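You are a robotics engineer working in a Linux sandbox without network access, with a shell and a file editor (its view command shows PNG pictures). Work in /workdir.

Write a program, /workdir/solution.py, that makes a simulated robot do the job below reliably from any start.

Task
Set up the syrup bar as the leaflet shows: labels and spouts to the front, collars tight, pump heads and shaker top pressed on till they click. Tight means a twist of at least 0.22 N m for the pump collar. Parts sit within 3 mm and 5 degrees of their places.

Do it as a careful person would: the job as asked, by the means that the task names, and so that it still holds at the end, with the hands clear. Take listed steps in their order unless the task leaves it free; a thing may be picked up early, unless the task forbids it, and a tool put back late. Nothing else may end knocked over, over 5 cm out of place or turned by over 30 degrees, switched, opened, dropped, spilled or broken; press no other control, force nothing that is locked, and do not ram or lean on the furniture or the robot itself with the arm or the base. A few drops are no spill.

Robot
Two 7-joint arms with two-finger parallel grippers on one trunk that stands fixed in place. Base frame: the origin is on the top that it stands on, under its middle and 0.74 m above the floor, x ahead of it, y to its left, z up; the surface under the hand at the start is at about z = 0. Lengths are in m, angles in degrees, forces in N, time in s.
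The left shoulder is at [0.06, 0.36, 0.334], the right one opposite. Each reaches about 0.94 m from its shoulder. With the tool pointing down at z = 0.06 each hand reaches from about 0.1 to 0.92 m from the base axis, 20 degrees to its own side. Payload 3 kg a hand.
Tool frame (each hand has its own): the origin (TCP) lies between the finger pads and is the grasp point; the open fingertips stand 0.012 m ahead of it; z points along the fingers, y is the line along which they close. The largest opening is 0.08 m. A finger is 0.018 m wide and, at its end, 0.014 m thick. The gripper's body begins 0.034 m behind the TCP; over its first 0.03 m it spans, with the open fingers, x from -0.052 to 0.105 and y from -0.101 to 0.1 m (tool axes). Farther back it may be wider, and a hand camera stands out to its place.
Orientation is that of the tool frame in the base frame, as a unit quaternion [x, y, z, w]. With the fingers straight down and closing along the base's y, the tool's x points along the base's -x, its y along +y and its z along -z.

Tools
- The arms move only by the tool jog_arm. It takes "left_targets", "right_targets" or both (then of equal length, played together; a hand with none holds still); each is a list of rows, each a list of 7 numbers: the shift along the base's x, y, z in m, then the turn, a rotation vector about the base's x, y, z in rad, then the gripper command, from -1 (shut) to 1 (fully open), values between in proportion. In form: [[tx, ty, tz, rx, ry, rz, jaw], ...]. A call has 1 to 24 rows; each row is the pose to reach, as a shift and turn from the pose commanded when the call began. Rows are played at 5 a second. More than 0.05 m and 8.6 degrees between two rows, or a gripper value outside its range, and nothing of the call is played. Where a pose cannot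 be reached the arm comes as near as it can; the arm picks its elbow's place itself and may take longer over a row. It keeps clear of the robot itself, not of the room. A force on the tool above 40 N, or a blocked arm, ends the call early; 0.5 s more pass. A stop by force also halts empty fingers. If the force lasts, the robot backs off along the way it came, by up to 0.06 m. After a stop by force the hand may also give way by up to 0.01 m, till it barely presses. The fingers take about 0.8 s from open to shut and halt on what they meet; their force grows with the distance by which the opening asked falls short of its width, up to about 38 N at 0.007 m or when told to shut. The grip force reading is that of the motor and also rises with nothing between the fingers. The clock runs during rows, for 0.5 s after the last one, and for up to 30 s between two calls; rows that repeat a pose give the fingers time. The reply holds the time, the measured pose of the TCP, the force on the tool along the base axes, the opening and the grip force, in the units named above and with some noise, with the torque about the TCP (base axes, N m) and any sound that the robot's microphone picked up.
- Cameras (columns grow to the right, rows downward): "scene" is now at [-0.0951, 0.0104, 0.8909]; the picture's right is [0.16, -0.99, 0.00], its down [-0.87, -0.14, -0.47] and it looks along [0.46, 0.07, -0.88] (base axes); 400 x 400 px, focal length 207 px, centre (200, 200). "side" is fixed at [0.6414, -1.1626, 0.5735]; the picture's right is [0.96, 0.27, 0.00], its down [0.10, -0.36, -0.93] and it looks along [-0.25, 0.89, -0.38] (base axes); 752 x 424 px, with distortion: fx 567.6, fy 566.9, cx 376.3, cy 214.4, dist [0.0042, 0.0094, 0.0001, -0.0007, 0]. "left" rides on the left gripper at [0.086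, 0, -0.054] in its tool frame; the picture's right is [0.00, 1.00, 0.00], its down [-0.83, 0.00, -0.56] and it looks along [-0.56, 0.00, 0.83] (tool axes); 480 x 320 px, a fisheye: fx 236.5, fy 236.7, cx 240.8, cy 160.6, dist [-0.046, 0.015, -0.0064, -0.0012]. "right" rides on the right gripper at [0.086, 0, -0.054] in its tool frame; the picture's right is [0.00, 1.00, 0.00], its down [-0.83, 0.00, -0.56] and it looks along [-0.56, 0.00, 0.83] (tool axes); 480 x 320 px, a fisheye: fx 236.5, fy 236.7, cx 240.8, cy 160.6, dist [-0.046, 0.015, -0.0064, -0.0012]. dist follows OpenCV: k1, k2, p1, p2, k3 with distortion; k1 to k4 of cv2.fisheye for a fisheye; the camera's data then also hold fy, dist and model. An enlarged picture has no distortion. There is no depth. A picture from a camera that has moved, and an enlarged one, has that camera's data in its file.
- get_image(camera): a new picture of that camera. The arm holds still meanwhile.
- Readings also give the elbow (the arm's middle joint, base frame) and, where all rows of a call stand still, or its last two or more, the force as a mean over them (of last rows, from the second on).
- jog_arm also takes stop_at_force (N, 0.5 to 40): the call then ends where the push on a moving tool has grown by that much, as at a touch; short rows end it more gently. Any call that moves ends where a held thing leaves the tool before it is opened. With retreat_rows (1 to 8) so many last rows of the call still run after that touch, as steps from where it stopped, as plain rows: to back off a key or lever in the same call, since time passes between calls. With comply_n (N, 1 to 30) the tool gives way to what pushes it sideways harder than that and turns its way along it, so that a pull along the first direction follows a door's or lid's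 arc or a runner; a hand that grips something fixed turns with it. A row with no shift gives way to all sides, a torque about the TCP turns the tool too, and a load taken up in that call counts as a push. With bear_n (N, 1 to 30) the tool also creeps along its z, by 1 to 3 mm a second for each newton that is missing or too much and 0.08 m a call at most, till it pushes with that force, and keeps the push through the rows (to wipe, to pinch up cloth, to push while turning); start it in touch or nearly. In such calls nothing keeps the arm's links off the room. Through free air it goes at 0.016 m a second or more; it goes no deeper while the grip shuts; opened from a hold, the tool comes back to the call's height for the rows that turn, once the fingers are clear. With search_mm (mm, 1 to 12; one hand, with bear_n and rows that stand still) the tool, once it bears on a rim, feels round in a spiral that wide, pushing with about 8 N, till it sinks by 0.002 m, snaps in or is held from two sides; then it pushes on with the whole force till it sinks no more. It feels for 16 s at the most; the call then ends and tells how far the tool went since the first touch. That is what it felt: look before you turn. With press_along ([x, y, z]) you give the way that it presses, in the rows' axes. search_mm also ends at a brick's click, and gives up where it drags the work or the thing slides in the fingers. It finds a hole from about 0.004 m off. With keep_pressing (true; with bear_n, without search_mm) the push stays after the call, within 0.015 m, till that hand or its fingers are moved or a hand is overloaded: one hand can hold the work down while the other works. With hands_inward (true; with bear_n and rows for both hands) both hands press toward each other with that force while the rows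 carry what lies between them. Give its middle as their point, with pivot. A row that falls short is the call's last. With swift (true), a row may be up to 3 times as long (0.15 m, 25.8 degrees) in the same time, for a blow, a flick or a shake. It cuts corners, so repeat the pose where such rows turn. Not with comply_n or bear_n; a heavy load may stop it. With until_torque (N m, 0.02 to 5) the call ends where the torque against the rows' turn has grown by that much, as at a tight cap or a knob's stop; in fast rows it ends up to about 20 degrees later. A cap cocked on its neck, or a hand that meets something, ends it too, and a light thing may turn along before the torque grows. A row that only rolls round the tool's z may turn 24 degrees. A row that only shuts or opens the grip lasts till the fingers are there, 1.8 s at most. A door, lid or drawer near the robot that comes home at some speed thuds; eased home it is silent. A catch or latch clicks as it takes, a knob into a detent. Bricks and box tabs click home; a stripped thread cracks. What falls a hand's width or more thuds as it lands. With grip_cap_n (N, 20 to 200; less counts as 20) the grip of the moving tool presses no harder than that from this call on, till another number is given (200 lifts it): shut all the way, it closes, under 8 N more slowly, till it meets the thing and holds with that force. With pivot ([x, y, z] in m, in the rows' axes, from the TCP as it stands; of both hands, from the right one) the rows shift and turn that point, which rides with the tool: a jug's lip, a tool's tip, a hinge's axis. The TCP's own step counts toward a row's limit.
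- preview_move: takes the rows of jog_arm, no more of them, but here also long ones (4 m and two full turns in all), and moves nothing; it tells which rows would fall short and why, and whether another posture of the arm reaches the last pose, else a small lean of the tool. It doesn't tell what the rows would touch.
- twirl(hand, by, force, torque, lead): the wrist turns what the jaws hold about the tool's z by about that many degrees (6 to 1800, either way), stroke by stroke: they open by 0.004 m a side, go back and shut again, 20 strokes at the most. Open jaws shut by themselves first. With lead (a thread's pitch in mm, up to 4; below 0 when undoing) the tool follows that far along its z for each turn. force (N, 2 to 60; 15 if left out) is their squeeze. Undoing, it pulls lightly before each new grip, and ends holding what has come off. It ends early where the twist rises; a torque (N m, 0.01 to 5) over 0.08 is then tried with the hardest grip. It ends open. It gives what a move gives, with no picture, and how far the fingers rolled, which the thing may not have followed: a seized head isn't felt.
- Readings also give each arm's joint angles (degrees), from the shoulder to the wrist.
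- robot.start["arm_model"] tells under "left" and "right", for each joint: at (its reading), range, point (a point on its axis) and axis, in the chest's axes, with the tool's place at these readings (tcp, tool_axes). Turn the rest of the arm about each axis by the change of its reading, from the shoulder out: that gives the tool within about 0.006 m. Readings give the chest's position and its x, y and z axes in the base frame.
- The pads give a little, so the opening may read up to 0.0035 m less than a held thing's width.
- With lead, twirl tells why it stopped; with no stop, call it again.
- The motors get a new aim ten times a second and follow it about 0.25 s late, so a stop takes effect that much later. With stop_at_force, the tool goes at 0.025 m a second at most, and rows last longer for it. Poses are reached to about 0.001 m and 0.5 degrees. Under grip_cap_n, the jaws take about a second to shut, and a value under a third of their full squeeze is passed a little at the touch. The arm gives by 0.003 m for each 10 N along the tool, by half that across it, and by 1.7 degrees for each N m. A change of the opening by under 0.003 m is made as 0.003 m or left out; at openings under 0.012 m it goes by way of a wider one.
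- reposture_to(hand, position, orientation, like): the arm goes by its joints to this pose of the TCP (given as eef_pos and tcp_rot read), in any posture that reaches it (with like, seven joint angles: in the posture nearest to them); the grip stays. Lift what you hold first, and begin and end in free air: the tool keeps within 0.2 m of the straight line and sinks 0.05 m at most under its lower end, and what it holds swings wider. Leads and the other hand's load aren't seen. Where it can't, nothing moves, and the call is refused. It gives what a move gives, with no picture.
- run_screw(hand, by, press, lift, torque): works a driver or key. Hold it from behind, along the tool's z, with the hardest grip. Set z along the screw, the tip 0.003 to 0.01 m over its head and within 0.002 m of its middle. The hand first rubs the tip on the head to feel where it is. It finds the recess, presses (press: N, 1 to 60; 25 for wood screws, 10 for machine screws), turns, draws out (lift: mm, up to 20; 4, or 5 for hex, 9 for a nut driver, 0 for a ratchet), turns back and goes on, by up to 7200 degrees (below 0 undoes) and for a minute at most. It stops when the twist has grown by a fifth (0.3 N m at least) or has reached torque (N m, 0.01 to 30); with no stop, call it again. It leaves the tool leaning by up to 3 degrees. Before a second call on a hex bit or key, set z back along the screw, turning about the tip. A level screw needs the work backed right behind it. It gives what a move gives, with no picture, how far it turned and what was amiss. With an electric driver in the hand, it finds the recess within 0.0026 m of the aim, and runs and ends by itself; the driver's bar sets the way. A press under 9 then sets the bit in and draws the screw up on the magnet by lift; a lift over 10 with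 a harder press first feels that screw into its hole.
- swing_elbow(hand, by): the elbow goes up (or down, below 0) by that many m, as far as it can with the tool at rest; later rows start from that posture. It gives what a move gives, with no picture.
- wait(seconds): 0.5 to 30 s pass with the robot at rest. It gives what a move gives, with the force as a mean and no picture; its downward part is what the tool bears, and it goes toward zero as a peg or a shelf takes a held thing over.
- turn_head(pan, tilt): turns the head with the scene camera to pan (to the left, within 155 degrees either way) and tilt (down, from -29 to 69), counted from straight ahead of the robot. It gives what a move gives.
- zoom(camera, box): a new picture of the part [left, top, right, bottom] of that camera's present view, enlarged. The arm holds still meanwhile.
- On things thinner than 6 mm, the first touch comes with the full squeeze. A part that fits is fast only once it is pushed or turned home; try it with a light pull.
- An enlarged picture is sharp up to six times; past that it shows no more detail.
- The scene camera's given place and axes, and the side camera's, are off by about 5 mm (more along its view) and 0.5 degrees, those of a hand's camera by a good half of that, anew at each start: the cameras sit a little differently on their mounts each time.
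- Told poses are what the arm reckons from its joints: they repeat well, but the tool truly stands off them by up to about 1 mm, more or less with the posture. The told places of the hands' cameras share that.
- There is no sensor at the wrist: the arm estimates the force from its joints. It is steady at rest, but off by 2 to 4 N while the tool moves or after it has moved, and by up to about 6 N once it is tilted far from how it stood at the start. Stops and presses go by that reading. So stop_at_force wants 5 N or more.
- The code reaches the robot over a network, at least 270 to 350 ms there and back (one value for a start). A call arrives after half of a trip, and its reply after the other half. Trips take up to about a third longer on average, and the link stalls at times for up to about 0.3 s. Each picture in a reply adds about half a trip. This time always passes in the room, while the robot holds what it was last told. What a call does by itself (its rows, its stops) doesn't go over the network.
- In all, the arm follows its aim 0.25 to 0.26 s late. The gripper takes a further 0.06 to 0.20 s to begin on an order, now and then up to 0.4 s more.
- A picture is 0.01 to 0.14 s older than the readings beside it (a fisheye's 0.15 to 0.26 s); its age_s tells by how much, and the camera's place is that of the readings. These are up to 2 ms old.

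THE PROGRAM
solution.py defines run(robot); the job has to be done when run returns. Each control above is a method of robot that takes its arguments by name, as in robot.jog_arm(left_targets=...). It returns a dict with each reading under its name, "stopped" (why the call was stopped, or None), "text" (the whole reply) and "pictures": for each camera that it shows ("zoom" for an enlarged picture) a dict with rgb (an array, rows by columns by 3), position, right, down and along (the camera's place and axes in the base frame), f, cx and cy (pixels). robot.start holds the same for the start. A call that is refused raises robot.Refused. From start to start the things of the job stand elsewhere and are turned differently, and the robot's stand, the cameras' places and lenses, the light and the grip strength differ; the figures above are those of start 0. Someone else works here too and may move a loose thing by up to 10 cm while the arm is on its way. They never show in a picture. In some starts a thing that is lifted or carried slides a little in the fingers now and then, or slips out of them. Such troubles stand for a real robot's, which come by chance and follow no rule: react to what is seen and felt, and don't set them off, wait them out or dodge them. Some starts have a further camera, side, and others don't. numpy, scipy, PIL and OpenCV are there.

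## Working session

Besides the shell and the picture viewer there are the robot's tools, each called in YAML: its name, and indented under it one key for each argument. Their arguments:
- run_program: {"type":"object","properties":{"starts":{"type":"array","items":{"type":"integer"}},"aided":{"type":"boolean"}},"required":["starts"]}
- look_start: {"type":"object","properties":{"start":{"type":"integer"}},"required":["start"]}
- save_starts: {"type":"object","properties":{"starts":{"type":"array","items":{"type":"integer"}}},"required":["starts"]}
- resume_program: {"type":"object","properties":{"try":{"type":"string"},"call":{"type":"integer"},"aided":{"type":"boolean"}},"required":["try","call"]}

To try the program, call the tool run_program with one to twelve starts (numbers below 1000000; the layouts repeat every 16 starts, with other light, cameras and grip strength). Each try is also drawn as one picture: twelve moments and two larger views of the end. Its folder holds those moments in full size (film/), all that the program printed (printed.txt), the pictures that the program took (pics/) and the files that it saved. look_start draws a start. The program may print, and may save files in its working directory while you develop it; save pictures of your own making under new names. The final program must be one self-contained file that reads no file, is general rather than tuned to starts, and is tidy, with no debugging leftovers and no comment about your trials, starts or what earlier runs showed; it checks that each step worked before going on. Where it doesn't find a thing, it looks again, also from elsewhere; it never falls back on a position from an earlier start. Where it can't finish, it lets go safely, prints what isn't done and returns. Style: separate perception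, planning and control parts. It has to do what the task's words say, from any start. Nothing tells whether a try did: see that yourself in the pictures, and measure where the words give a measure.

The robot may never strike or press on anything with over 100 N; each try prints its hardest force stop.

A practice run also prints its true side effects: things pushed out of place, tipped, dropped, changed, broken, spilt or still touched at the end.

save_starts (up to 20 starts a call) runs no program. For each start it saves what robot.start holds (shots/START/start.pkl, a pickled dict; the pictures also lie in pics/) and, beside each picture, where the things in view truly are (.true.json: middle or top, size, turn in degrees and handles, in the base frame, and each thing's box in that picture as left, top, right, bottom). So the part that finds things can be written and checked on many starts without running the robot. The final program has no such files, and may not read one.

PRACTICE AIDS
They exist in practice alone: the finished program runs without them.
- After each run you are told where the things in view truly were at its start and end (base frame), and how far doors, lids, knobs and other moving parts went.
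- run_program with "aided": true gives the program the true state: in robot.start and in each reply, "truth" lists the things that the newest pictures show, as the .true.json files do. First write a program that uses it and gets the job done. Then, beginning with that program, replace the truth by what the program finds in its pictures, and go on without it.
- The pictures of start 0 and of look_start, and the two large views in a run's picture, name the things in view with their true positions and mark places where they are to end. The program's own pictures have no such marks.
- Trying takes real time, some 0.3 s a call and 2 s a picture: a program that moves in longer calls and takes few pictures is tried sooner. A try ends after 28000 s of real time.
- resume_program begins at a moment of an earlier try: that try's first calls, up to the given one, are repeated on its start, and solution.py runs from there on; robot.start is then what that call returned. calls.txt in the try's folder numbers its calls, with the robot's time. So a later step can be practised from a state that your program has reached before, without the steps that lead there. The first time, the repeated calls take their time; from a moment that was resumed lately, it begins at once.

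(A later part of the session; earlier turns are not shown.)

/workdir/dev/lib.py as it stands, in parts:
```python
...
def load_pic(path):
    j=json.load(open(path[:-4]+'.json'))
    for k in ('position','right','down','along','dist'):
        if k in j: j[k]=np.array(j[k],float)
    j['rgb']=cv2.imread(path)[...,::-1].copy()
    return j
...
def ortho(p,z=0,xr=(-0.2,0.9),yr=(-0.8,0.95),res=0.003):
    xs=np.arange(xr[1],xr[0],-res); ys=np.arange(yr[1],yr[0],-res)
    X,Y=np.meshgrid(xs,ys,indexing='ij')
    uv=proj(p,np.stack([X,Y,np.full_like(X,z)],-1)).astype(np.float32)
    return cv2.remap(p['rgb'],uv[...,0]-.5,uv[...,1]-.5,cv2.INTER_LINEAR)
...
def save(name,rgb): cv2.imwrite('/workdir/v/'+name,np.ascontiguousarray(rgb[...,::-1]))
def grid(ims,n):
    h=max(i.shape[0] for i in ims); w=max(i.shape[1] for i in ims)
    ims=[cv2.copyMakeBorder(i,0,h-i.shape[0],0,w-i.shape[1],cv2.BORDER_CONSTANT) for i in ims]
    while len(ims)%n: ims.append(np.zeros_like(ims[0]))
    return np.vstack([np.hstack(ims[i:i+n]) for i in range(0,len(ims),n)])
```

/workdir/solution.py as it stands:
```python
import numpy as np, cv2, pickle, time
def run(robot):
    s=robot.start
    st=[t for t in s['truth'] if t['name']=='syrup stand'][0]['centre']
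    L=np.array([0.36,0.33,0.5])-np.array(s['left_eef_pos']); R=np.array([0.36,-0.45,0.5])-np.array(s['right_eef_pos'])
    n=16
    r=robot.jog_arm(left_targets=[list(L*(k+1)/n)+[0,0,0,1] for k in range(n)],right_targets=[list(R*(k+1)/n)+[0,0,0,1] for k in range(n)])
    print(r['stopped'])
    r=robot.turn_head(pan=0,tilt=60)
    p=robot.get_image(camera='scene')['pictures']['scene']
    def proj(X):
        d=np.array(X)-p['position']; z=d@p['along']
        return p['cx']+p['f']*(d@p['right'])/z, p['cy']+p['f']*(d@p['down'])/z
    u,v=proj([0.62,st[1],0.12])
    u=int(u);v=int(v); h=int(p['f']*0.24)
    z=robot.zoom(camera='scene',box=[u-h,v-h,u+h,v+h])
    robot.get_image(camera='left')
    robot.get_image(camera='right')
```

run_program:
  starts: [1,2,3,5,6,7,12,19]
  aided: true

```text
start 1: the program ran to its end; ended at 8 s after 6 calls; force stops 0; side effects: none; picture: runs/003_start1/film.png
truly, at the start (base frame, m): syrup stand middle [0.387, -0.157, 0.022], turned -89.0 degrees; drip trough middle [0.269, -0.099, 0.01], turned -87.0 degrees; cake batter syrup flask middle [0.112, 0.227, 0.068], turned -179.0 degrees; pump middle [0.536, -0.434, 0.084], turned -119.0 degrees; chocolate syrup flask middle [0.483, 0.3, 0.068], turned 24.0 degrees; pump middle [0.511, -0.48, 0.084], turned -119.0 degrees; raspberry syrup flask middle [0.478, 0.111, 0.068], turned -178.0 degrees; pump middle [0.486, -0.525, 0.084], turned -119.0 degrees; mint syrup flask middle [0.19, -0.003, 0.068], turned -14.0 degrees; pump middle [0.461, -0.571, 0.084], turned -119.0 degrees; sprinkle shaker middle [0.235, 0.3, 0.034], turned 130.0 degrees; pump collar middle [0.19, -0.337, 0.009], turned -99.0 degrees; pump head middle [0.335, -0.4, 0.011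], turned 70.0 degrees; pump collar middle [0.241, -0.42, 0.009], turned -69.0 degrees; pump head middle [0.365, -0.509, 0.011], turned 27.0 degrees; pump collar middle [0.169, -0.524, 0.009], turned 147.0 degrees
truly, at the end (base frame, m): syrup stand middle [0.387, -0.157, 0.022], turned -89.0 degrees; drip trough middle [0.269, -0.099, 0.01], turned -87.0 degrees; cake batter syrup flask middle [0.112, 0.227, 0.068], turned -179.0 degrees; pump middle [0.536, -0.434, 0.084], turned -119.0 degrees; chocolate syrup flask middle [0.483, 0.3, 0.068], turned 24.0 degrees; pump middle [0.511, -0.48, 0.084], turned -119.0 degrees; raspberry syrup flask middle [0.478, 0.111, 0.068], turned -178.0 degrees; pump middle [0.486, -0.525, 0.084], turned -119.0 degrees; mint syrup flask middle [0.19, -0.003, 0.068], turned -14.0 degrees; pump middle [0.461, -0.571, 0.084], turned -119.0 degrees; sprinkle shaker middle [0.235, 0.3, 0.034], turned 130.0 degrees; pump collar middle [0.19, -0.337, 0.009], turned -99.0 degrees; pump head middle [0.335, -0.4, 0.011], turned 70.0 degrees; pump collar middle [0.241, -0.42, 0.009], turned -69.0 degrees; pump head middle [0.365, -0.509, 0.011], turned 27.0 degrees; pump collar middle [0.169, -0.524, 0.009], turned 147.0 degrees
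None

start 2: the program ran to its end; ended at 8 s after 6 calls; force stops 0; side effects: none; picture: runs/003_start2/film.png
truly, at the start (base frame, m): syrup stand middle [0.397, 0.147, 0.022], turned -90.0 degrees; drip trough middle [0.231, 0.184, 0.01], turned -83.0 degrees; cake batter syrup flask middle [0.55, 0.5, 0.068], turned 56.0 degrees; pump middle [0.496, -0.153, 0.084], turned -100.0 degrees; chocolate syrup flask middle [0.218, 0.638, 0.068], turned -21.0 degrees; pump middle [0.487, -0.204, 0.084], turned -100.0 degrees; raspberry syrup flask middle [0.457, 0.556, 0.068], turned 134.0 degrees; pump middle [0.479, -0.255, 0.084], turned -100.0 degrees; mint syrup flask middle [0.384, 0.417, 0.068], turned 37.0 degrees; pump middle [0.47, -0.307, 0.084], turned -100.0 degrees; sprinkle shaker middle [0.335, 0.574, 0.034], turned -115.0 degrees; pump collar middle [0.198, -0.012, 0.009], turned -179.0 degrees; pump head middle [0.364, -0.109, 0.011], turned 97.0 degrees; pump collar middle [0.185, -0.143, 0.009], turned -108.0 degrees; pump head middle [0.366, -0.196, 0.011], turned -7.0 degrees; pump collar middle [0.26, -0.16, 0.009], turned -89.0 degrees
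truly, at the end (base frame, m): syrup stand middle [0.397, 0.147, 0.022], turned -90.0 degrees; drip trough middle [0.231, 0.184, 0.01], turned -83.0 degrees; cake batter syrup flask middle [0.55, 0.5, 0.068], turned 56.0 degrees; pump middle [0.496, -0.153, 0.084], turned -100.0 degrees; chocolate syrup flask middle [0.218, 0.638, 0.068], turned -21.0 degrees; pump middle [0.487, -0.204, 0.084], turned -100.0 degrees; raspberry syrup flask middle [0.457, 0.556, 0.068], turned 134.0 degrees; pump middle [0.479, -0.255, 0.084], turned -100.0 degrees; mint syrup flask middle [0.384, 0.417, 0.068], turned 37.0 degrees; pump middle [0.47, -0.307, 0.084], turned -100.0 degrees; sprinkle shaker middle [0.335, 0.574, 0.034], turned -115.0 degrees; pump collar middle [0.198, -0.012, 0.009], turned -179.0 degrees; pump head middle [0.364, -0.109, 0.011], turned 97.0 degrees; pump collar middle [0.185, -0.143, 0.009], turned -108.0 degrees; pump head middle [0.366, -0.196, 0.011], turned -7.0 degrees; pump collar middle [0.26, -0.16, 0.009], turned -89.0 degrees
None

start 3: the program ran to its end; ended at 7 s after 6 calls; force stops 0; side effects: none; picture: runs/003_start3/film.png
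truly, at the start (base frame, m): syrup stand middle [0.392, -0.154, 0.022], turned 90.0 degrees; drip trough middle [0.24, -0.112, 0.01], turned -93.0 degrees; cake batter syrup flask middle [0.362, 0.198, 0.068], turned -29.0 degrees; pump middle [0.49, -0.406, 0.084], turned -95.0 degrees; chocolate syrup flask middle [0.118, -0.083, 0.068], turned 83.0 degrees; pump middle [0.486, -0.458, 0.084], turned -95.0 degrees; raspberry syrup flask middle [0.466, 0.236, 0.068], turned 20.0 degrees; pump middle [0.481, -0.51, 0.084], turned -95.0 degrees; mint syrup flask middle [0.133, 0.005, 0.068], turned 171.0 degrees; pump middle [0.477, -0.562, 0.084], turned -95.0 degrees; sprinkle shaker middle [0.366, 0.34, 0.034], turned -82.0 degrees; pump collar middle [0.28, -0.384, 0.009], turned -101.0 degrees; pump head middle [0.403, -0.448, 0.011], turned -7.0 degrees; pump collar middle [0.188, -0.458, 0.009], turned -57.0 degrees; pump head middle [0.333, -0.483, 0.011], turned -121.0 degrees; pump collar middle [0.208, -0.534, 0.009], turned -98.0 degrees
truly, at the end (base frame, m): syrup stand middle [0.392, -0.154, 0.022], turned 90.0 degrees; drip trough middle [0.24, -0.112, 0.01], turned -93.0 degrees; cake batter syrup flask middle [0.362, 0.198, 0.068], turned -29.0 degrees; pump middle [0.49, -0.406, 0.084], turned -95.0 degrees; chocolate syrup flask middle [0.118, -0.083, 0.068], turned 83.0 degrees; pump middle [0.486, -0.458, 0.084], turned -95.0 degrees; raspberry syrup flask middle [0.466, 0.236, 0.068], turned 20.0 degrees; pump middle [0.481, -0.51, 0.084], turned -95.0 degrees; mint syrup flask middle [0.133, 0.005, 0.068], turned 171.0 degrees; pump middle [0.477, -0.562, 0.084], turned -95.0 degrees; sprinkle shaker middle [0.366, 0.34, 0.034],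 turned -82.0 degrees; pump collar middle [0.28, -0.384, 0.009], turned -101.0 degrees; pump head middle [0.403, -0.448, 0.011], turned -7.0 degrees; pump collar middle [0.188, -0.458, 0.009], turned -57.0 degrees; pump head middle [0.333, -0.483, 0.011], turned -121.0 degrees; pump collar middle [0.208, -0.534, 0.009], turned -98.0 degrees
stopped in row 13 (left hand): the arm was blocked (forearm on something outside); the commanded pose is now the measured one

start 5: the program ran to its end; ended at 8 s after 6 calls; force stops 0; side effects: none; picture: runs/003_start5/film.png
truly, at the start (base frame, m): syrup stand middle [0.38, -0.05, 0.022], turned -89.0 degrees; drip trough middle [0.508, 0.027, 0.01], turned -99.0 degrees; cake batter syrup flask middle [0.436, 0.244, 0.068], turned -175.0 degrees; pump middle [0.482, -0.354, 0.084], turned -105.0 degrees; chocolate syrup flask middle [0.506, 0.471, 0.068], turned 173.0 degrees; pump middle [0.468, -0.405, 0.084], turned -105.0 degrees; raspberry syrup flask middle [0.498, 0.348, 0.068], turned -135.0 degrees; pump middle [0.455, -0.455, 0.084], turned -105.0 degrees; mint syrup flask middle [0.208, 0.011, 0.068], turned 123.0 degrees; pump middle [0.442, -0.505, 0.084], turned -105.0 degrees; sprinkle shaker middle [0.23, 0.412, 0.034], turned -48.0 degrees; pump collar middle [0.168, -0.248, 0.009], turned 109.0 degrees; pump head middle [0.328, -0.306, 0.011], turned -11.0 degrees; pump collar middle [0.227, -0.219, 0.009], turned -91.0 degrees; pump head middle [0.349, -0.401, 0.011], turned -20.0 degrees; pump collar middle [0.232, -0.449, 0.009], turned -94.0 degrees
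truly, at the end (base frame, m): syrup stand middle [0.38, -0.05, 0.022], turned -89.0 degrees; drip trough middle [0.508, 0.027, 0.01], turned -99.0 degrees; cake batter syrup flask middle [0.436, 0.244, 0.068], turned -175.0 degrees; pump middle [0.482, -0.354, 0.084], turned -105.0 degrees; chocolate syrup flask middle [0.506, 0.471, 0.068], turned 173.0 degrees; pump middle [0.468, -0.405, 0.084], turned -105.0 degrees; raspberry syrup flask middle [0.498, 0.348, 0.068], turned -135.0 degrees; pump middle [0.455, -0.455, 0.084], turned -105.0 degrees; mint syrup flask middle [0.208, 0.011, 0.068], turned 123.0 degrees; pump middle [0.442, -0.505, 0.084], turned -105.0 degrees; sprinkle shaker middle [0.23, 0.412, 0.034], turned -48.0 degrees; pump collar middle [0.168, -0.248, 0.009], turned 109.0 degrees; pump head middle [0.328, -0.306, 0.011], turned -11.0 degrees; pump collar middle [0.227, -0.219, 0.009], turned -91.0 degrees; pump head middle [0.349, -0.401, 0.011], turned -20.0 degrees; pump collar middle [0.232, -0.449, 0.009], turned -94.0 degrees
None

start 6: the program ran to its end; ended at 7 s after 6 calls; force stops 0; side effects: none; picture: runs/003_start6/film.png
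truly, at the start (base frame, m): syrup stand middle [0.367, -0.011, 0.022], turned -87.0 degrees; drip trough middle [0.174, -0.002, 0.01], turned 54.0 degrees; cake batter syrup flask middle [0.355, 0.255, 0.068], turned -160.0 degrees; pump middle [0.416, -0.355, 0.084], turned -62.0 degrees; chocolate syrup flask middle [0.583, 0.41, 0.068], turned -24.0 degrees; pump middle [0.441, -0.401, 0.084], turned -62.0 degrees; raspberry syrup flask middle [0.489, 0.021, 0.068], turned 53.0 degrees; pump middle [0.465, -0.447, 0.084], turned -62.0 degrees; mint syrup flask middle [0.513, 0.26, 0.068], turned -8.0 degrees; pump middle [0.49, -0.493, 0.084], turned -62.0 degrees; sprinkle shaker middle [0.346, 0.335, 0.034], turned -76.0 degrees; pump collar middle [0.136, -0.214, 0.009], turned 123.0 degrees; pump head middle [0.311, -0.269, 0.011], turned -3.0 degrees; pump collar middle [0.223, -0.34, 0.009], turned -136.0 degrees; pump head middle [0.328, -0.381, 0.011], turned -6.0 degrees; pump collar middle [0.227, -0.413, 0.009], turned -62.0 degrees
truly, at the end (base frame, m): syrup stand middle [0.367, -0.011, 0.022], turned -87.0 degrees; drip trough middle [0.174, -0.002, 0.01], turned 54.0 degrees; cake batter syrup flask middle [0.355, 0.255, 0.068], turned -160.0 degrees; pump middle [0.416, -0.355, 0.084], turned -62.0 degrees; chocolate syrup flask middle [0.583, 0.41, 0.068], turned -24.0 degrees; pump middle [0.441, -0.401, 0.084], turned -62.0 degrees; raspberry syrup flask middle [0.489, 0.021, 0.068], turned 53.0 degrees; pump middle [0.465, -0.447, 0.084], turned -62.0 degrees; mint syrup flask middle [0.513, 0.26, 0.068], turned -8.0 degrees; pump middle [0.49, -0.493, 0.084], turned -62.0 degrees; sprinkle shaker middle [0.346, 0.335, 0.034],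 turned -76.0 degrees; pump collar middle [0.136, -0.214, 0.009], turned 123.0 degrees; pump head middle [0.311, -0.269, 0.011], turned -3.0 degrees; pump collar middle [0.223, -0.34, 0.009], turned -136.0 degrees; pump head middle [0.328, -0.381, 0.011], turned -6.0 degrees; pump collar middle [0.227, -0.413, 0.009], turned -62.0 degrees
None

start 7: the program ran to its end; ended at 8 s after 6 calls; force stops 0; side effects: none; picture: runs/003_start7/film.png
truly, at the start (base frame, m): syrup stand middle [0.39, 0.16, 0.022], turned -90.0 degrees; drip trough middle [0.18, 0.229, 0.01], turned -89.0 degrees; cake batter syrup flask middle [0.506, 0.184, 0.068], turned -155.0 degrees; pump middle [0.43, -0.135, 0.084], turned -58.0 degrees; chocolate syrup flask middle [0.274, 0.189, 0.068], turned -130.0 degrees; pump middle [0.457, -0.179, 0.084], turned -58.0 degrees; raspberry syrup flask middle [0.332, 0.419, 0.068], turned -6.0 degrees; pump middle [0.485, -0.223, 0.084], turned -58.0 degrees; mint syrup flask middle [0.193, 0.654, 0.068], turned -87.0 degrees; pump middle [0.512, -0.267, 0.084], turned -58.0 degrees; sprinkle shaker middle [0.368, 0.597, 0.034], turned -129.0 degrees; pump collar middle [0.233, -0.081, 0.009], turned -65.0 degrees; pump head middle [0.336, -0.086, 0.011], turned 5.0 degrees; pump collar middle [0.152, -0.124, 0.009], turned -118.0 degrees; pump head middle [0.322, -0.19, 0.011], turned -19.0 degrees; pump collar middle [0.196, -0.208, 0.009], turned -69.0 degrees
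truly, at the end (base frame, m): syrup stand middle [0.39, 0.16, 0.022], turned -90.0 degrees; drip trough middle [0.18, 0.229, 0.01], turned -89.0 degrees; cake batter syrup flask middle [0.506, 0.184, 0.068], turned -155.0 degrees; pump middle [0.43, -0.135, 0.084], turned -58.0 degrees; chocolate syrup flask middle [0.274, 0.189, 0.068], turned -130.0 degrees; pump middle [0.457, -0.179, 0.084], turned -58.0 degrees; raspberry syrup flask middle [0.332, 0.419, 0.068], turned -6.0 degrees; pump middle [0.485, -0.223, 0.084], turned -58.0 degrees; mint syrup flask middle [0.193, 0.654, 0.068], turned -87.0 degrees; pump middle [0.512, -0.267, 0.084], turned -58.0 degrees; sprinkle shaker middle [0.368, 0.597, 0.034], turned -129.0 degrees; pump collar middle [0.233, -0.081, 0.009], turned -65.0 degrees; pump head middle [0.336, -0.086, 0.011], turned 5.0 degrees; pump collar middle [0.152, -0.124, 0.009], turned -118.0 degrees; pump head middle [0.322, -0.19, 0.011], turned -19.0 degrees; pump collar middle [0.196, -0.208, 0.009], turned -69.0 degrees
None

start 12: the program ran to its end; ended at 7 s after 6 calls; force stops 0; side effects: none; picture: runs/003_start12/film.png
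truly, at the start (base frame, m): syrup stand middle [0.39, -0.14, 0.022], turned -90.0 degrees; drip trough middle [0.175, -0.146, 0.01], turned 44.0 degrees; cake batter syrup flask middle [0.547, 0.182, 0.068], turned 68.0 degrees; pump middle [0.505, -0.444, 0.084], turned -95.0 degrees; chocolate syrup flask middle [0.436, 0.274, 0.068], turned -55.0 degrees; pump middle [0.501, -0.496, 0.084], turned -95.0 degrees; raspberry syrup flask middle [0.505, -0.106, 0.068], turned 76.0 degrees; pump middle [0.497, -0.547, 0.084], turned -95.0 degrees; mint syrup flask middle [0.443, 0.139, 0.068], turned 55.0 degrees; pump middle [0.492, -0.599, 0.084], turned -95.0 degrees; sprinkle shaker middle [0.275, 0.286, 0.034], turned -85.0 degrees; pump collar middle [0.274, -0.32, 0.009], turned -93.0 degrees; pump head middle [0.413, -0.393, 0.011], turned 10.0 degrees; pump collar middle [0.27, -0.397, 0.009], turned -84.0 degrees; pump head middle [0.313, -0.476, 0.011], turned -2.0 degrees; pump collar middle [0.185, -0.504, 0.009], turned -89.0 degrees
truly, at the end (base frame, m): syrup stand middle [0.39, -0.14, 0.022], turned -90.0 degrees; drip trough middle [0.175, -0.146, 0.01], turned 44.0 degrees; cake batter syrup flask middle [0.547, 0.182, 0.068], turned 68.0 degrees; pump middle [0.505, -0.444, 0.084], turned -95.0 degrees; chocolate syrup flask middle [0.436, 0.274, 0.068], turned -55.0 degrees; pump middle [0.501, -0.496, 0.084], turned -95.0 degrees; raspberry syrup flask middle [0.505, -0.106, 0.068], turned 76.0 degrees; pump middle [0.497, -0.547, 0.084], turned -95.0 degrees; mint syrup flask middle [0.443, 0.139, 0.068], turned 55.0 degrees; pump middle [0.492, -0.599, 0.084], turned -95.0 degrees; sprinkle shaker middle [0.275, 0.286, 0.034], turned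 -85.0 degrees; pump collar middle [0.274, -0.32, 0.009], turned -93.0 degrees; pump head middle [0.413, -0.393, 0.011], turned 10.0 degrees; pump collar middle [0.27, -0.397, 0.009], turned -84.0 degrees; pump head middle [0.313, -0.476, 0.011], turned -2.0 degrees; pump collar middle [0.185, -0.504, 0.009], turned -89.0 degrees
None

start 19: the program ran to its end; ended at 8 s after 6 calls; force stops 0; side effects: none; picture: runs/003_start19/film.png
truly, at the start (base frame, m): syrup stand middle [0.392, -0.154, 0.022], turned 90.0 degrees; drip trough middle [0.24, -0.112, 0.01], turned -93.0 degrees; cake batter syrup flask middle [0.362, 0.198, 0.068], turned -29.0 degrees; pump middle [0.49, -0.406, 0.084], turned -95.0 degrees; chocolate syrup flask middle [0.118, -0.083, 0.068], turned 83.0 degrees; pump middle [0.486, -0.458, 0.084], turned -95.0 degrees; raspberry syrup flask middle [0.466, 0.236, 0.068], turned 20.0 degrees; pump middle [0.481, -0.51, 0.084], turned -95.0 degrees; mint syrup flask middle [0.133, 0.005, 0.068], turned 171.0 degrees; pump middle [0.477, -0.562, 0.084], turned -95.0 degrees; sprinkle shaker middle [0.366, 0.34, 0.034], turned -82.0 degrees; pump collar middle [0.28, -0.384, 0.009], turned -101.0 degrees; pump head middle [0.403, -0.448, 0.011], turned -7.0 degrees; pump collar middle [0.188, -0.458, 0.009], turned -57.0 degrees; pump head middle [0.333, -0.483, 0.011], turned -121.0 degrees; pump collar middle [0.208, -0.534, 0.009], turned -98.0 degrees
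truly, at the end (base frame, m): syrup stand middle [0.392, -0.154, 0.022], turned 90.0 degrees; drip trough middle [0.24, -0.112, 0.01], turned -93.0 degrees; cake batter syrup flask middle [0.362, 0.198, 0.068], turned -29.0 degrees; pump middle [0.49, -0.406, 0.084], turned -95.0 degrees; chocolate syrup flask middle [0.118, -0.083, 0.068], turned 83.0 degrees; pump middle [0.486, -0.458, 0.084], turned -95.0 degrees; raspberry syrup flask middle [0.466, 0.236, 0.068], turned 20.0 degrees; pump middle [0.481, -0.51, 0.084], turned -95.0 degrees; mint syrup flask middle [0.133, 0.005, 0.068], turned 171.0 degrees; pump middle [0.477, -0.562, 0.084], turned -95.0 degrees; sprinkle shaker middle [0.366, 0.34, 0.034], turned -82.0 degrees; pump collar middle [0.28, -0.384, 0.009], turned -101.0 degrees; pump head middle [0.403, -0.448, 0.011], turned -7.0 degrees; pump collar middle [0.188, -0.458, 0.009], turned -57.0 degrees; pump head middle [0.333, -0.483, 0.011], turned -121.0 degrees; pump collar middle [0.208, -0.534, 0.009], turned -98.0 degrees
stopped in row 14 (left hand): the arm was blocked (forearm on something outside); the commanded pose is now the measured one
```

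```bash
cd /workdir; ls runs/003_start3/pics; python3 -c "
import sys; sys.path.insert(0,'dev')
from lib import *
S=[1,2,3,5,6,7,12,19]
z=[load_pic(glob.glob(f'runs/003_start{s}/pics/*zoom.png')[0])['rgb'] for s in S]
save('a.png',np.clip(grid(z,4)*1.4,0,255).astype(np.uint8))
o=[]
for s in S[:7]:
    p=load_pic(sorted(glob.glob(f'runs/003_start{s}/pics/*scene.png'))[-1]); im=ortho(p,res=0.004)
    for y in np.arange(-0.8,0.95,0.1): cv2.putText(im,'|' if abs(y-0.5)>.01 else '|5',(int((0.95-y)/0.004)-2,10),0,0.4,(255,255,0))
    for x in np.arange(-0.2,0.9,0.1): cv2.putText(im,'-' if abs(x-0.7)>.01 else '-7',(0,int((0.9-x)/0.004)+4),0,0.4,(255,255,0))
    o.append(im)
save('b.png',np.clip(grid(o,3)*1.3,0,255).astype(np.uint8))
"
```

```text
000_left.json
000_left.png
000_right.json
000_right.png
000_scene.json
000_scene.png
000_side.json
000_side.png
004_scene.json
004_scene.png
005_zoom.json
005_zoom.png
006_left.json
006_left.png
007_right.json
007_right.png
```

View /workdir/v/a.png

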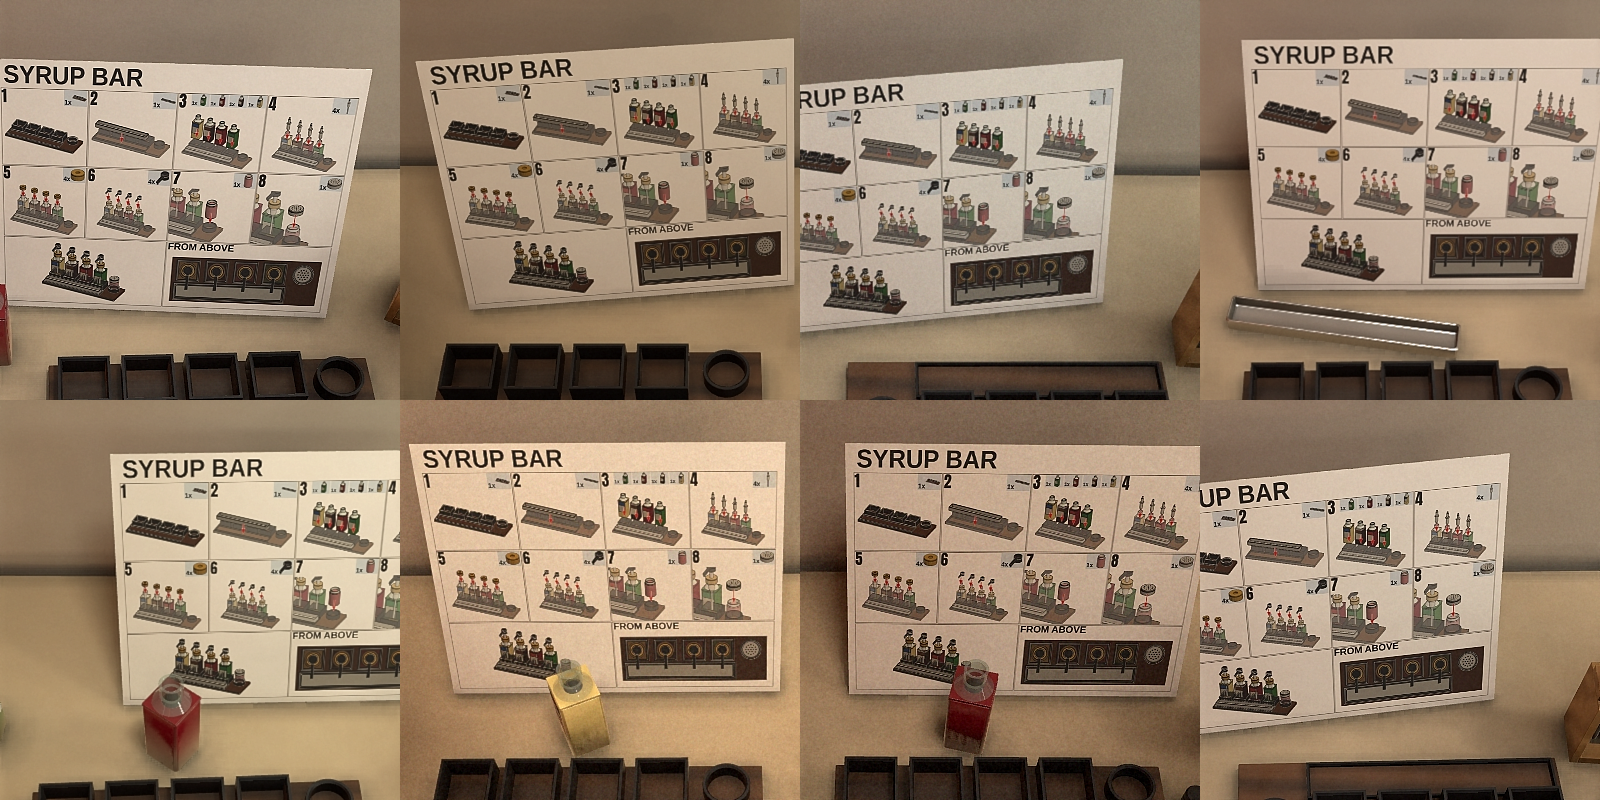

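View /workdir/v/b.png

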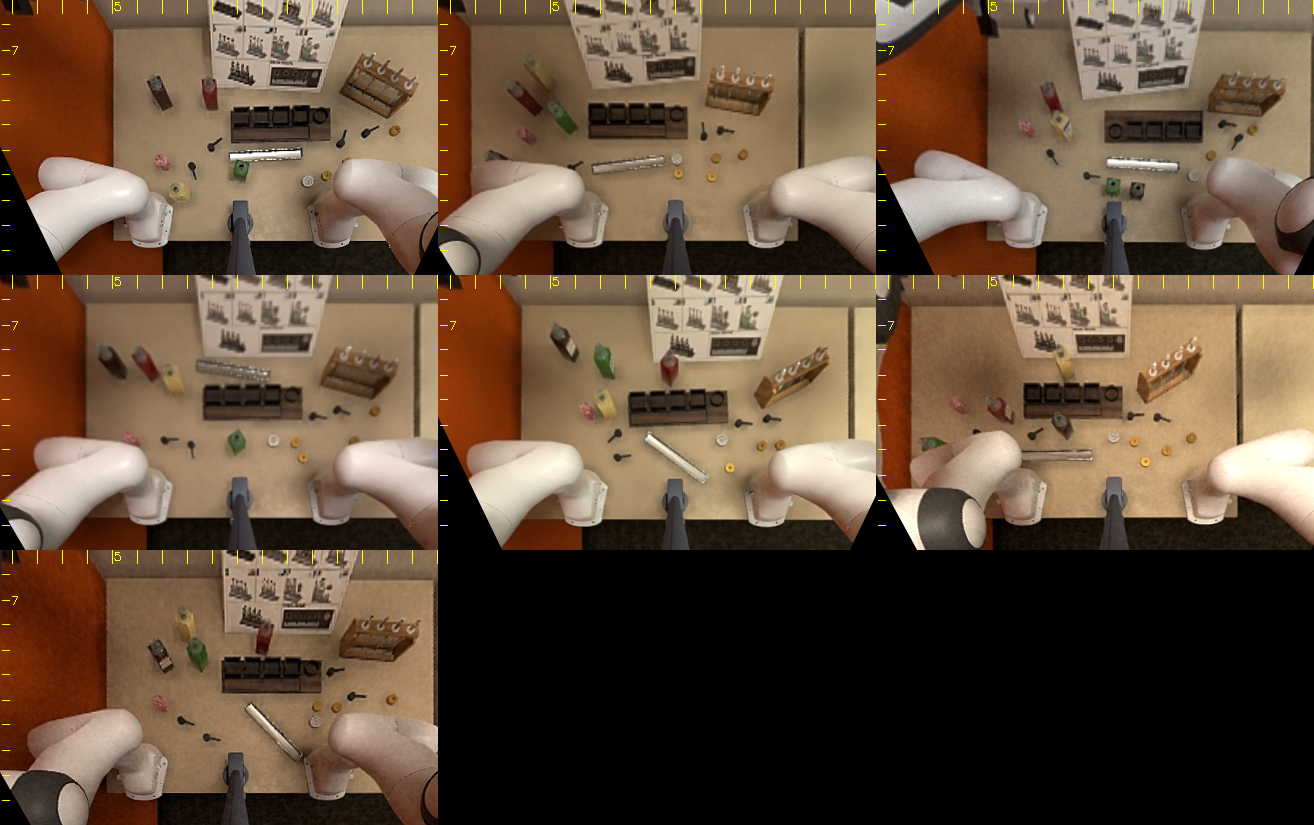

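```bash
cd /workdir
cat > dev/base_x.py <<'EOF'
import numpy as np, cv2, pickle, time, json
from scipy.spatial.transform import Rotation as Rot
LOG=open('log.txt','w')
def log(*a): print(*a,file=LOG,flush=True)
def down(yaw,tilt=0):
    """yaw: direction (deg) in which the camera looks (tool -x); tilt: fingers lean toward that direction"""
    return (Rot.from_euler('z',yaw,degrees=True)*Rot.from_euler('y',180-tilt,degrees=True)).as_matrix()
class X:
    def __init__(s,robot): s.robot=robot; s.r=robot.start; s.jaw={'left':1,'right':1}; s.n=0
    def call(s,name,**k):
        r=getattr(s.robot,name)(**k); s.n+=1
        if 'left_eef_pos' in r: s.r=r
        kk={a:b for a,b in k.items() if 'targets' not in a}
        extra=[l for l in r['text'].split('\n') if not l.startswith(('left_','right_','chest','head pan','time_s','left joints','right joints'))]
        h='left' if 'left_targets' in k or k.get('hand')=='left' or k.get('camera')=='left' else 'right'
        if name in('zoom','get_image'): log(s.n,name,kk)
        else: log(s.n,name,kk,'t',r.get('time_s'),h,r.get(h+'_eef_pos'),r.get(h+'_tcp_rot'),'F',r.get(h+'_ft_force'),'T',r.get(h+'_ft_torque'),'w',r.get(h+'_width'),r.get(h+'_grip_force'),'q',r.get(h+'_joint angles'),extra)
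        return r
    def pose(s,h): return np.array(s.r[h+'_eef_pos']),Rot.from_quat(s.r[h+'_tcp_rot']).as_matrix()
    def go(s,h,p,R=None,jaw=None,step=0.04,**k):
        if jaw is not None: s.jaw[h]=jaw
        p0,R0=s.pose(h); d=np.array(p)-p0; w=np.zeros(3) if R is None else Rot.from_matrix(R@R0.T).as_rotvec()
        n=max(1,int(np.ceil(max(np.linalg.norm(d)/step,np.linalg.norm(w)/0.14))))
        for a in range(0,n,24):
            m=min(24,n-a)
            r=s.call('jog_arm',**{h+'_targets':[list(d*(i+1)/n)+list(w*(i+1)/n)+[s.jaw[h]] for i in range(m)]},**k)
            if r['stopped']: break
        return r
    def grip(s,h,jaw,**k):
        s.jaw[h]=jaw
        return s.call('jog_arm',**{h+'_targets':[[0]*6+[jaw]]*2},**k)
    def zoom_at(s,h,P,half):
        p0,R0=s.pose(h); c=R0.T@(np.array(P)-p0)-np.array([0.086,0,-0.054])
        x=c[1]; y=c@[-0.8272,0,-0.5619]; z=c@[-0.5619,0,0.8272]
        r=np.hypot(x,y)+1e-9; th=np.arctan2(r,z); td=th*(1-0.046*th**2)
        u=240.8+236.5*td*x/r; v=160.6+236.5*td*y/r; a=236.5*half/np.linalg.norm(c)
        return s.call('zoom',camera=h,box=[int(u-1.5*a),int(v-a),int(u+1.5*a),int(v+a)])
    def view(s,h,P,yaw,tilt,dist):
        R=down(yaw,tilt); cam=np.array(P)-R@np.array([-0.5619,0,0.8272])*dist
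        return s.go(h,cam-R@np.array([0.086,0,-0.054]),R)
EOF
cat dev/base_x.py > solution.py; cat >> solution.py <<'EOF'
def run(robot):
    x=X(robot)
    # flask
    P=[0.335,0.304,0.09]
    x.view('left',P,-25,0,0.22); x.call('get_image',camera='left'); x.zoom_at('left',P,0.075); x.zoom_at('left',[0.335,0.304,0.12],0.03)
    x.view('left',P,-25,25,0.24); x.zoom_at('left',[0.335,0.304,0.07],0.08); x.zoom_at('left',[0.335,0.304,0.12],0.03)
    x.go('left',[0.4,0.4,0.25],down(0))
    P=[0.418,0.443,0.04]
    x.view('left',P,0,0,0.22); x.zoom_at('left',P,0.045)
    x.view('left',P,0,25,0.22); x.zoom_at('left',P,0.045)
    x.go('left',[0.45,0.4,0.35],down(0))
    x.go('right',[0.5,-0.25,0.33],down(0))
    P=[0.487,-0.28,0.13]
    x.view('right',P,0,0,0.19); x.call('get_image',camera='right'); x.zoom_at('right',[0.488,-0.254,0.135],0.035)
    x.go('right',[0.40,-0.25,0.23],down(0))
    x.view('right',[0.487,-0.28,0.1],0,30,0.25); x.zoom_at('right',[0.487,-0.28,0.085],0.09);x.zoom_at('right',[0.488,-0.254,0.135],0.04)
    x.go('right',[0.36,-0.2,0.25],down(0))
    P=[0.353,-0.217,0.01]
    x.view('right',P,10,0,0.2); x.zoom_at('right',P,0.035)
    x.go('right',[0.33,-0.15,0.25],down(0))
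    P=[0.208,-0.178,0.01]
    x.view('right',P,90,0,0.2); x.call('get_image',camera='right'); x.zoom_at('right',P,0.03)
    x.go('right',[0.33,-0.1,0.25],down(0))
    P=[0.432,-0.05,0.03]
    x.view('right',P,0,0,0.25); x.call('get_image',camera='right'); x.zoom_at('right',P,0.1)
    for yaw,pos in((0,[0.3,-0.1,0.3]),(0,[0.25,-0.36,0.05]),(0,[0.19,-0.337,0.02]),(90,[0.044,0.152,0.13])):
        p0,R0=x.pose('right')
        r=x.call('preview_move',right_targets=[list(np.array(pos)-p0)+list(Rot.from_matrix(down(yaw)@R0.T).as_rotvec())+[1]])
        log(r['text'])
EOF
```

```text
(no output)
```

run_program:
  starts: [0]

```text
start 0: the program ran to its end; ended at 39 s after 36 calls; force stops 0; side effects: none; picture: runs/004_start0/film.png
truly, at the start (base frame, m): syrup stand middle [0.432, 0.036, 0.022], turned -90.0 degrees; drip trough middle [0.323, 0.049, 0.01], turned -90.0 degrees; cake batter syrup flask middle [0.605, 0.294, 0.068], turned 87.0 degrees; pump middle [0.488, -0.254, 0.084], turned -92.0 degrees; chocolate syrup flask middle [0.335, 0.304, 0.068], turned 155.0 degrees; pump middle [0.486, -0.306, 0.084], turned -92.0 degrees; raspberry syrup flask middle [0.313, 0.541, 0.068], turned 54.0 degrees; pump middle [0.485, -0.358, 0.084], turned -92.0 degrees; mint syrup flask middle [0.101, 0.201, 0.068], turned -18.0 degrees; pump middle [0.483, -0.41, 0.084], turned -92.0 degrees; sprinkle shaker middle [0.418, 0.443, 0.034], turned -180.0 degrees; pump collar middle [0.208, -0.178, 0.009], turned -122.0 degrees; pump head middle [0.353, -0.217, 0.011], turned -10.0 degrees; pump collar middle [0.258, -0.303, 0.009], turned -68.0 degrees; pump head middle [0.384, -0.378, 0.011], turned 140.0 degrees; pump collar middle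 [0.179, -0.299, 0.009], turned -75.0 degrees
truly, at the end (base frame, m): syrup stand middle [0.432, 0.036, 0.022], turned -90.0 degrees; drip trough middle [0.323, 0.049, 0.01], turned -90.0 degrees; cake batter syrup flask middle [0.605, 0.294, 0.068], turned 87.0 degrees; pump middle [0.488, -0.254, 0.084], turned -92.0 degrees; chocolate syrup flask middle [0.335, 0.304, 0.068], turned 155.0 degrees; pump middle [0.486, -0.306, 0.084], turned -92.0 degrees; raspberry syrup flask middle [0.313, 0.541, 0.068], turned 54.0 degrees; pump middle [0.485, -0.358, 0.084], turned -92.0 degrees; mint syrup flask middle [0.101, 0.201, 0.068], turned -18.0 degrees; pump middle [0.483, -0.41, 0.084], turned -92.0 degrees; sprinkle shaker middle [0.418, 0.443, 0.034], turned -180.0 degrees; pump collar middle [0.208, -0.178, 0.009], turned -122.0 degrees; pump head middle [0.353, -0.217, 0.011], turned -10.0 degrees; pump collar middle [0.258, -0.303, 0.009], turned -68.0 degrees; pump head middle [0.384, -0.378, 0.011], turned 140.0 degrees; pump collar middle [0.179, -0.299, 0.009], turned -75.0 degrees
```

```bash
cd /workdir; ls runs/004_start0 runs/004_start0/pics/*.png | xargs -n1 basename | tr '\n' ' '; grep -v zoom runs/004_start0/log.txt | cut -c1-330 | sed -n '1,4p;17,40p'; python3 -c "
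import sys; sys.path.insert(0,'dev')
from lib import *
z=[load_pic(f)['rgb'] for f in sorted(glob.glob('runs/004_start0/pics/*zoom.png'))]
print([i.shape for i in z])
save('a.png',np.clip(grid(z,3)*1.5,0,255).astype(np.uint8))
"
```

```text
000_left.png 000_right.png 000_scene.png 000_side.png 002_left.png 003_zoom.png 004_zoom.png 007_zoom.png 008_zoom.png 011_zoom.png 013_zoom.png 018_right.png 019_zoom.png 023_zoom.png 024_zoom.png 028_zoom.png 032_right.png 033_zoom.png 037_right.png 038_zoom.png 004_start0: calls.txt film film.png log.txt pics printed.txt solution.py 1 jog_arm {} t 2.9 left [0.3009, 0.32, 0.2174] [0.216, 0.976, 0.002, 0.001] F [-0.9, -0.4, 0.8] T [0.12, -0.19, -0.08] w 0.08 0.1 q [-42.0, -85.8, 62.7, 173.9, 62.3, 88.3, -61.5] []
2 get_image {'camera': 'left'}
5 jog_arm {} t 5.4 left [0.3003, 0.3204, 0.2172] [0.216, 0.976, -0.001, 0.004] F [-0.2, -0.3, -1.3] T [0.07, -0.04, -0.1] w 0.08 0.0 q [-44.0, -90.0, 64.1, 173.8, 64.6, 92.4, -63.5] ['left hand out of reach, approached as far as the arm can: row 1 (row 1: joint 4 at its end (1 is at the shoulder); short by 0.016 m and 6.0 degree
8 jog_arm {} t 7.5 left [0.301, 0.3213, 0.2174] [0.217, 0.976, 0.0, 0.004] F [-0.2, -0.4, -0.8] T [0.04, -0.13, -0.02] w 0.08 0.1 q [-44.4, -89.7, 64.1, 173.7, 64.6, 92.2, -63.7] ["left hand out of reach, approached as far as the arm can: row 1 (row 1: the arm would meet the robot's body; short by 0.032 m and 6.0 degrees)"]
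27 get_image {'camera': 'right'}
29 jog_arm {} t 34.4 right [0.309, -0.1217, 0.2285] [-0.136, 0.991, -0.001, -0.004] F [-0.8, 0.5, -3.0] T [-0.01, -0.17, -0.31] w 0.08 0.0 q [-29.8, -80.3, 70.8, 155.8, 68.4, 89.2, -22.5] ["right hand out of reach, approached as far as the arm can: row 7 (row 7: the arm would meet the robot's body; short by 0.018 m and 8.0 degre
30 jog_arm {} t 36.3 right [0.3777, -0.0504, 0.1823] [0.002, 1.0, -0.001, 0.001] F [0.6, -1.4, -1.7] T [0.41, -0.15, -0.16] w 0.08 0.1 q [-43.1, -61.5, 86.1, 141.5, 68.4, 70.3, -1.5] []
31 get_image {'camera': 'right'}
33 preview_move {} t None right None None F None T None w None None q None ['every row is in reach']
every row is in reach
34 preview_move {} t None right None None F None T None w None None q None ['right hand would fall short: row 1 (row 1: joint 4 at its end (1 is at the shoulder); short by 0.119 m and 0.0 degrees; no clear posture reaches the last pose from here; it does with the tool turned by [0.0, 15.0, 0.0] degrees about the base axes)']
right hand would fall short: row 1 (row 1: joint 4 at its end (1 is at the shoulder); short by 0.119 m and 0.0 degrees; no clear posture reaches the last pose from here; it does with the tool turned by [0.0, 15.0, 0.0] degrees about the base axes)
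35 preview_move {} t None right None None F None T None w None None q None ['right hand would fall short: row 1 (row 1: joint 4 at its end (1 is at the shoulder); short by 0.158 m and 0.0 degrees; no clear posture reaches the last pose from here)']
right hand would fall short: row 1 (row 1: joint 4 at its end (1 is at the shoulder); short by 0.158 m and 0.0 degrees; no clear posture reaches the last pose from here)
36 preview_move {} t None right None None F None T None w None None q None ['right hand would fall short: row 1 (row 1: the arm would meet the other arm; short by 0.179 m and 41.0 degrees; no clear posture reaches the last pose from here)']
right hand would fall short: row 1 (row 1: the arm would meet the other arm; short by 0.179 m and 41.0 degrees; no clear posture reaches the last pose from here)
[(480, 480, 3), (480, 480, 3), (480, 480, 3), (480, 480, 3), (480, 480, 3), (480, 480, 3), (480, 480, 3), (480, 480, 3), (480, 480, 3), (480, 480, 3), (480, 480, 3), (480, 480, 3)]
```

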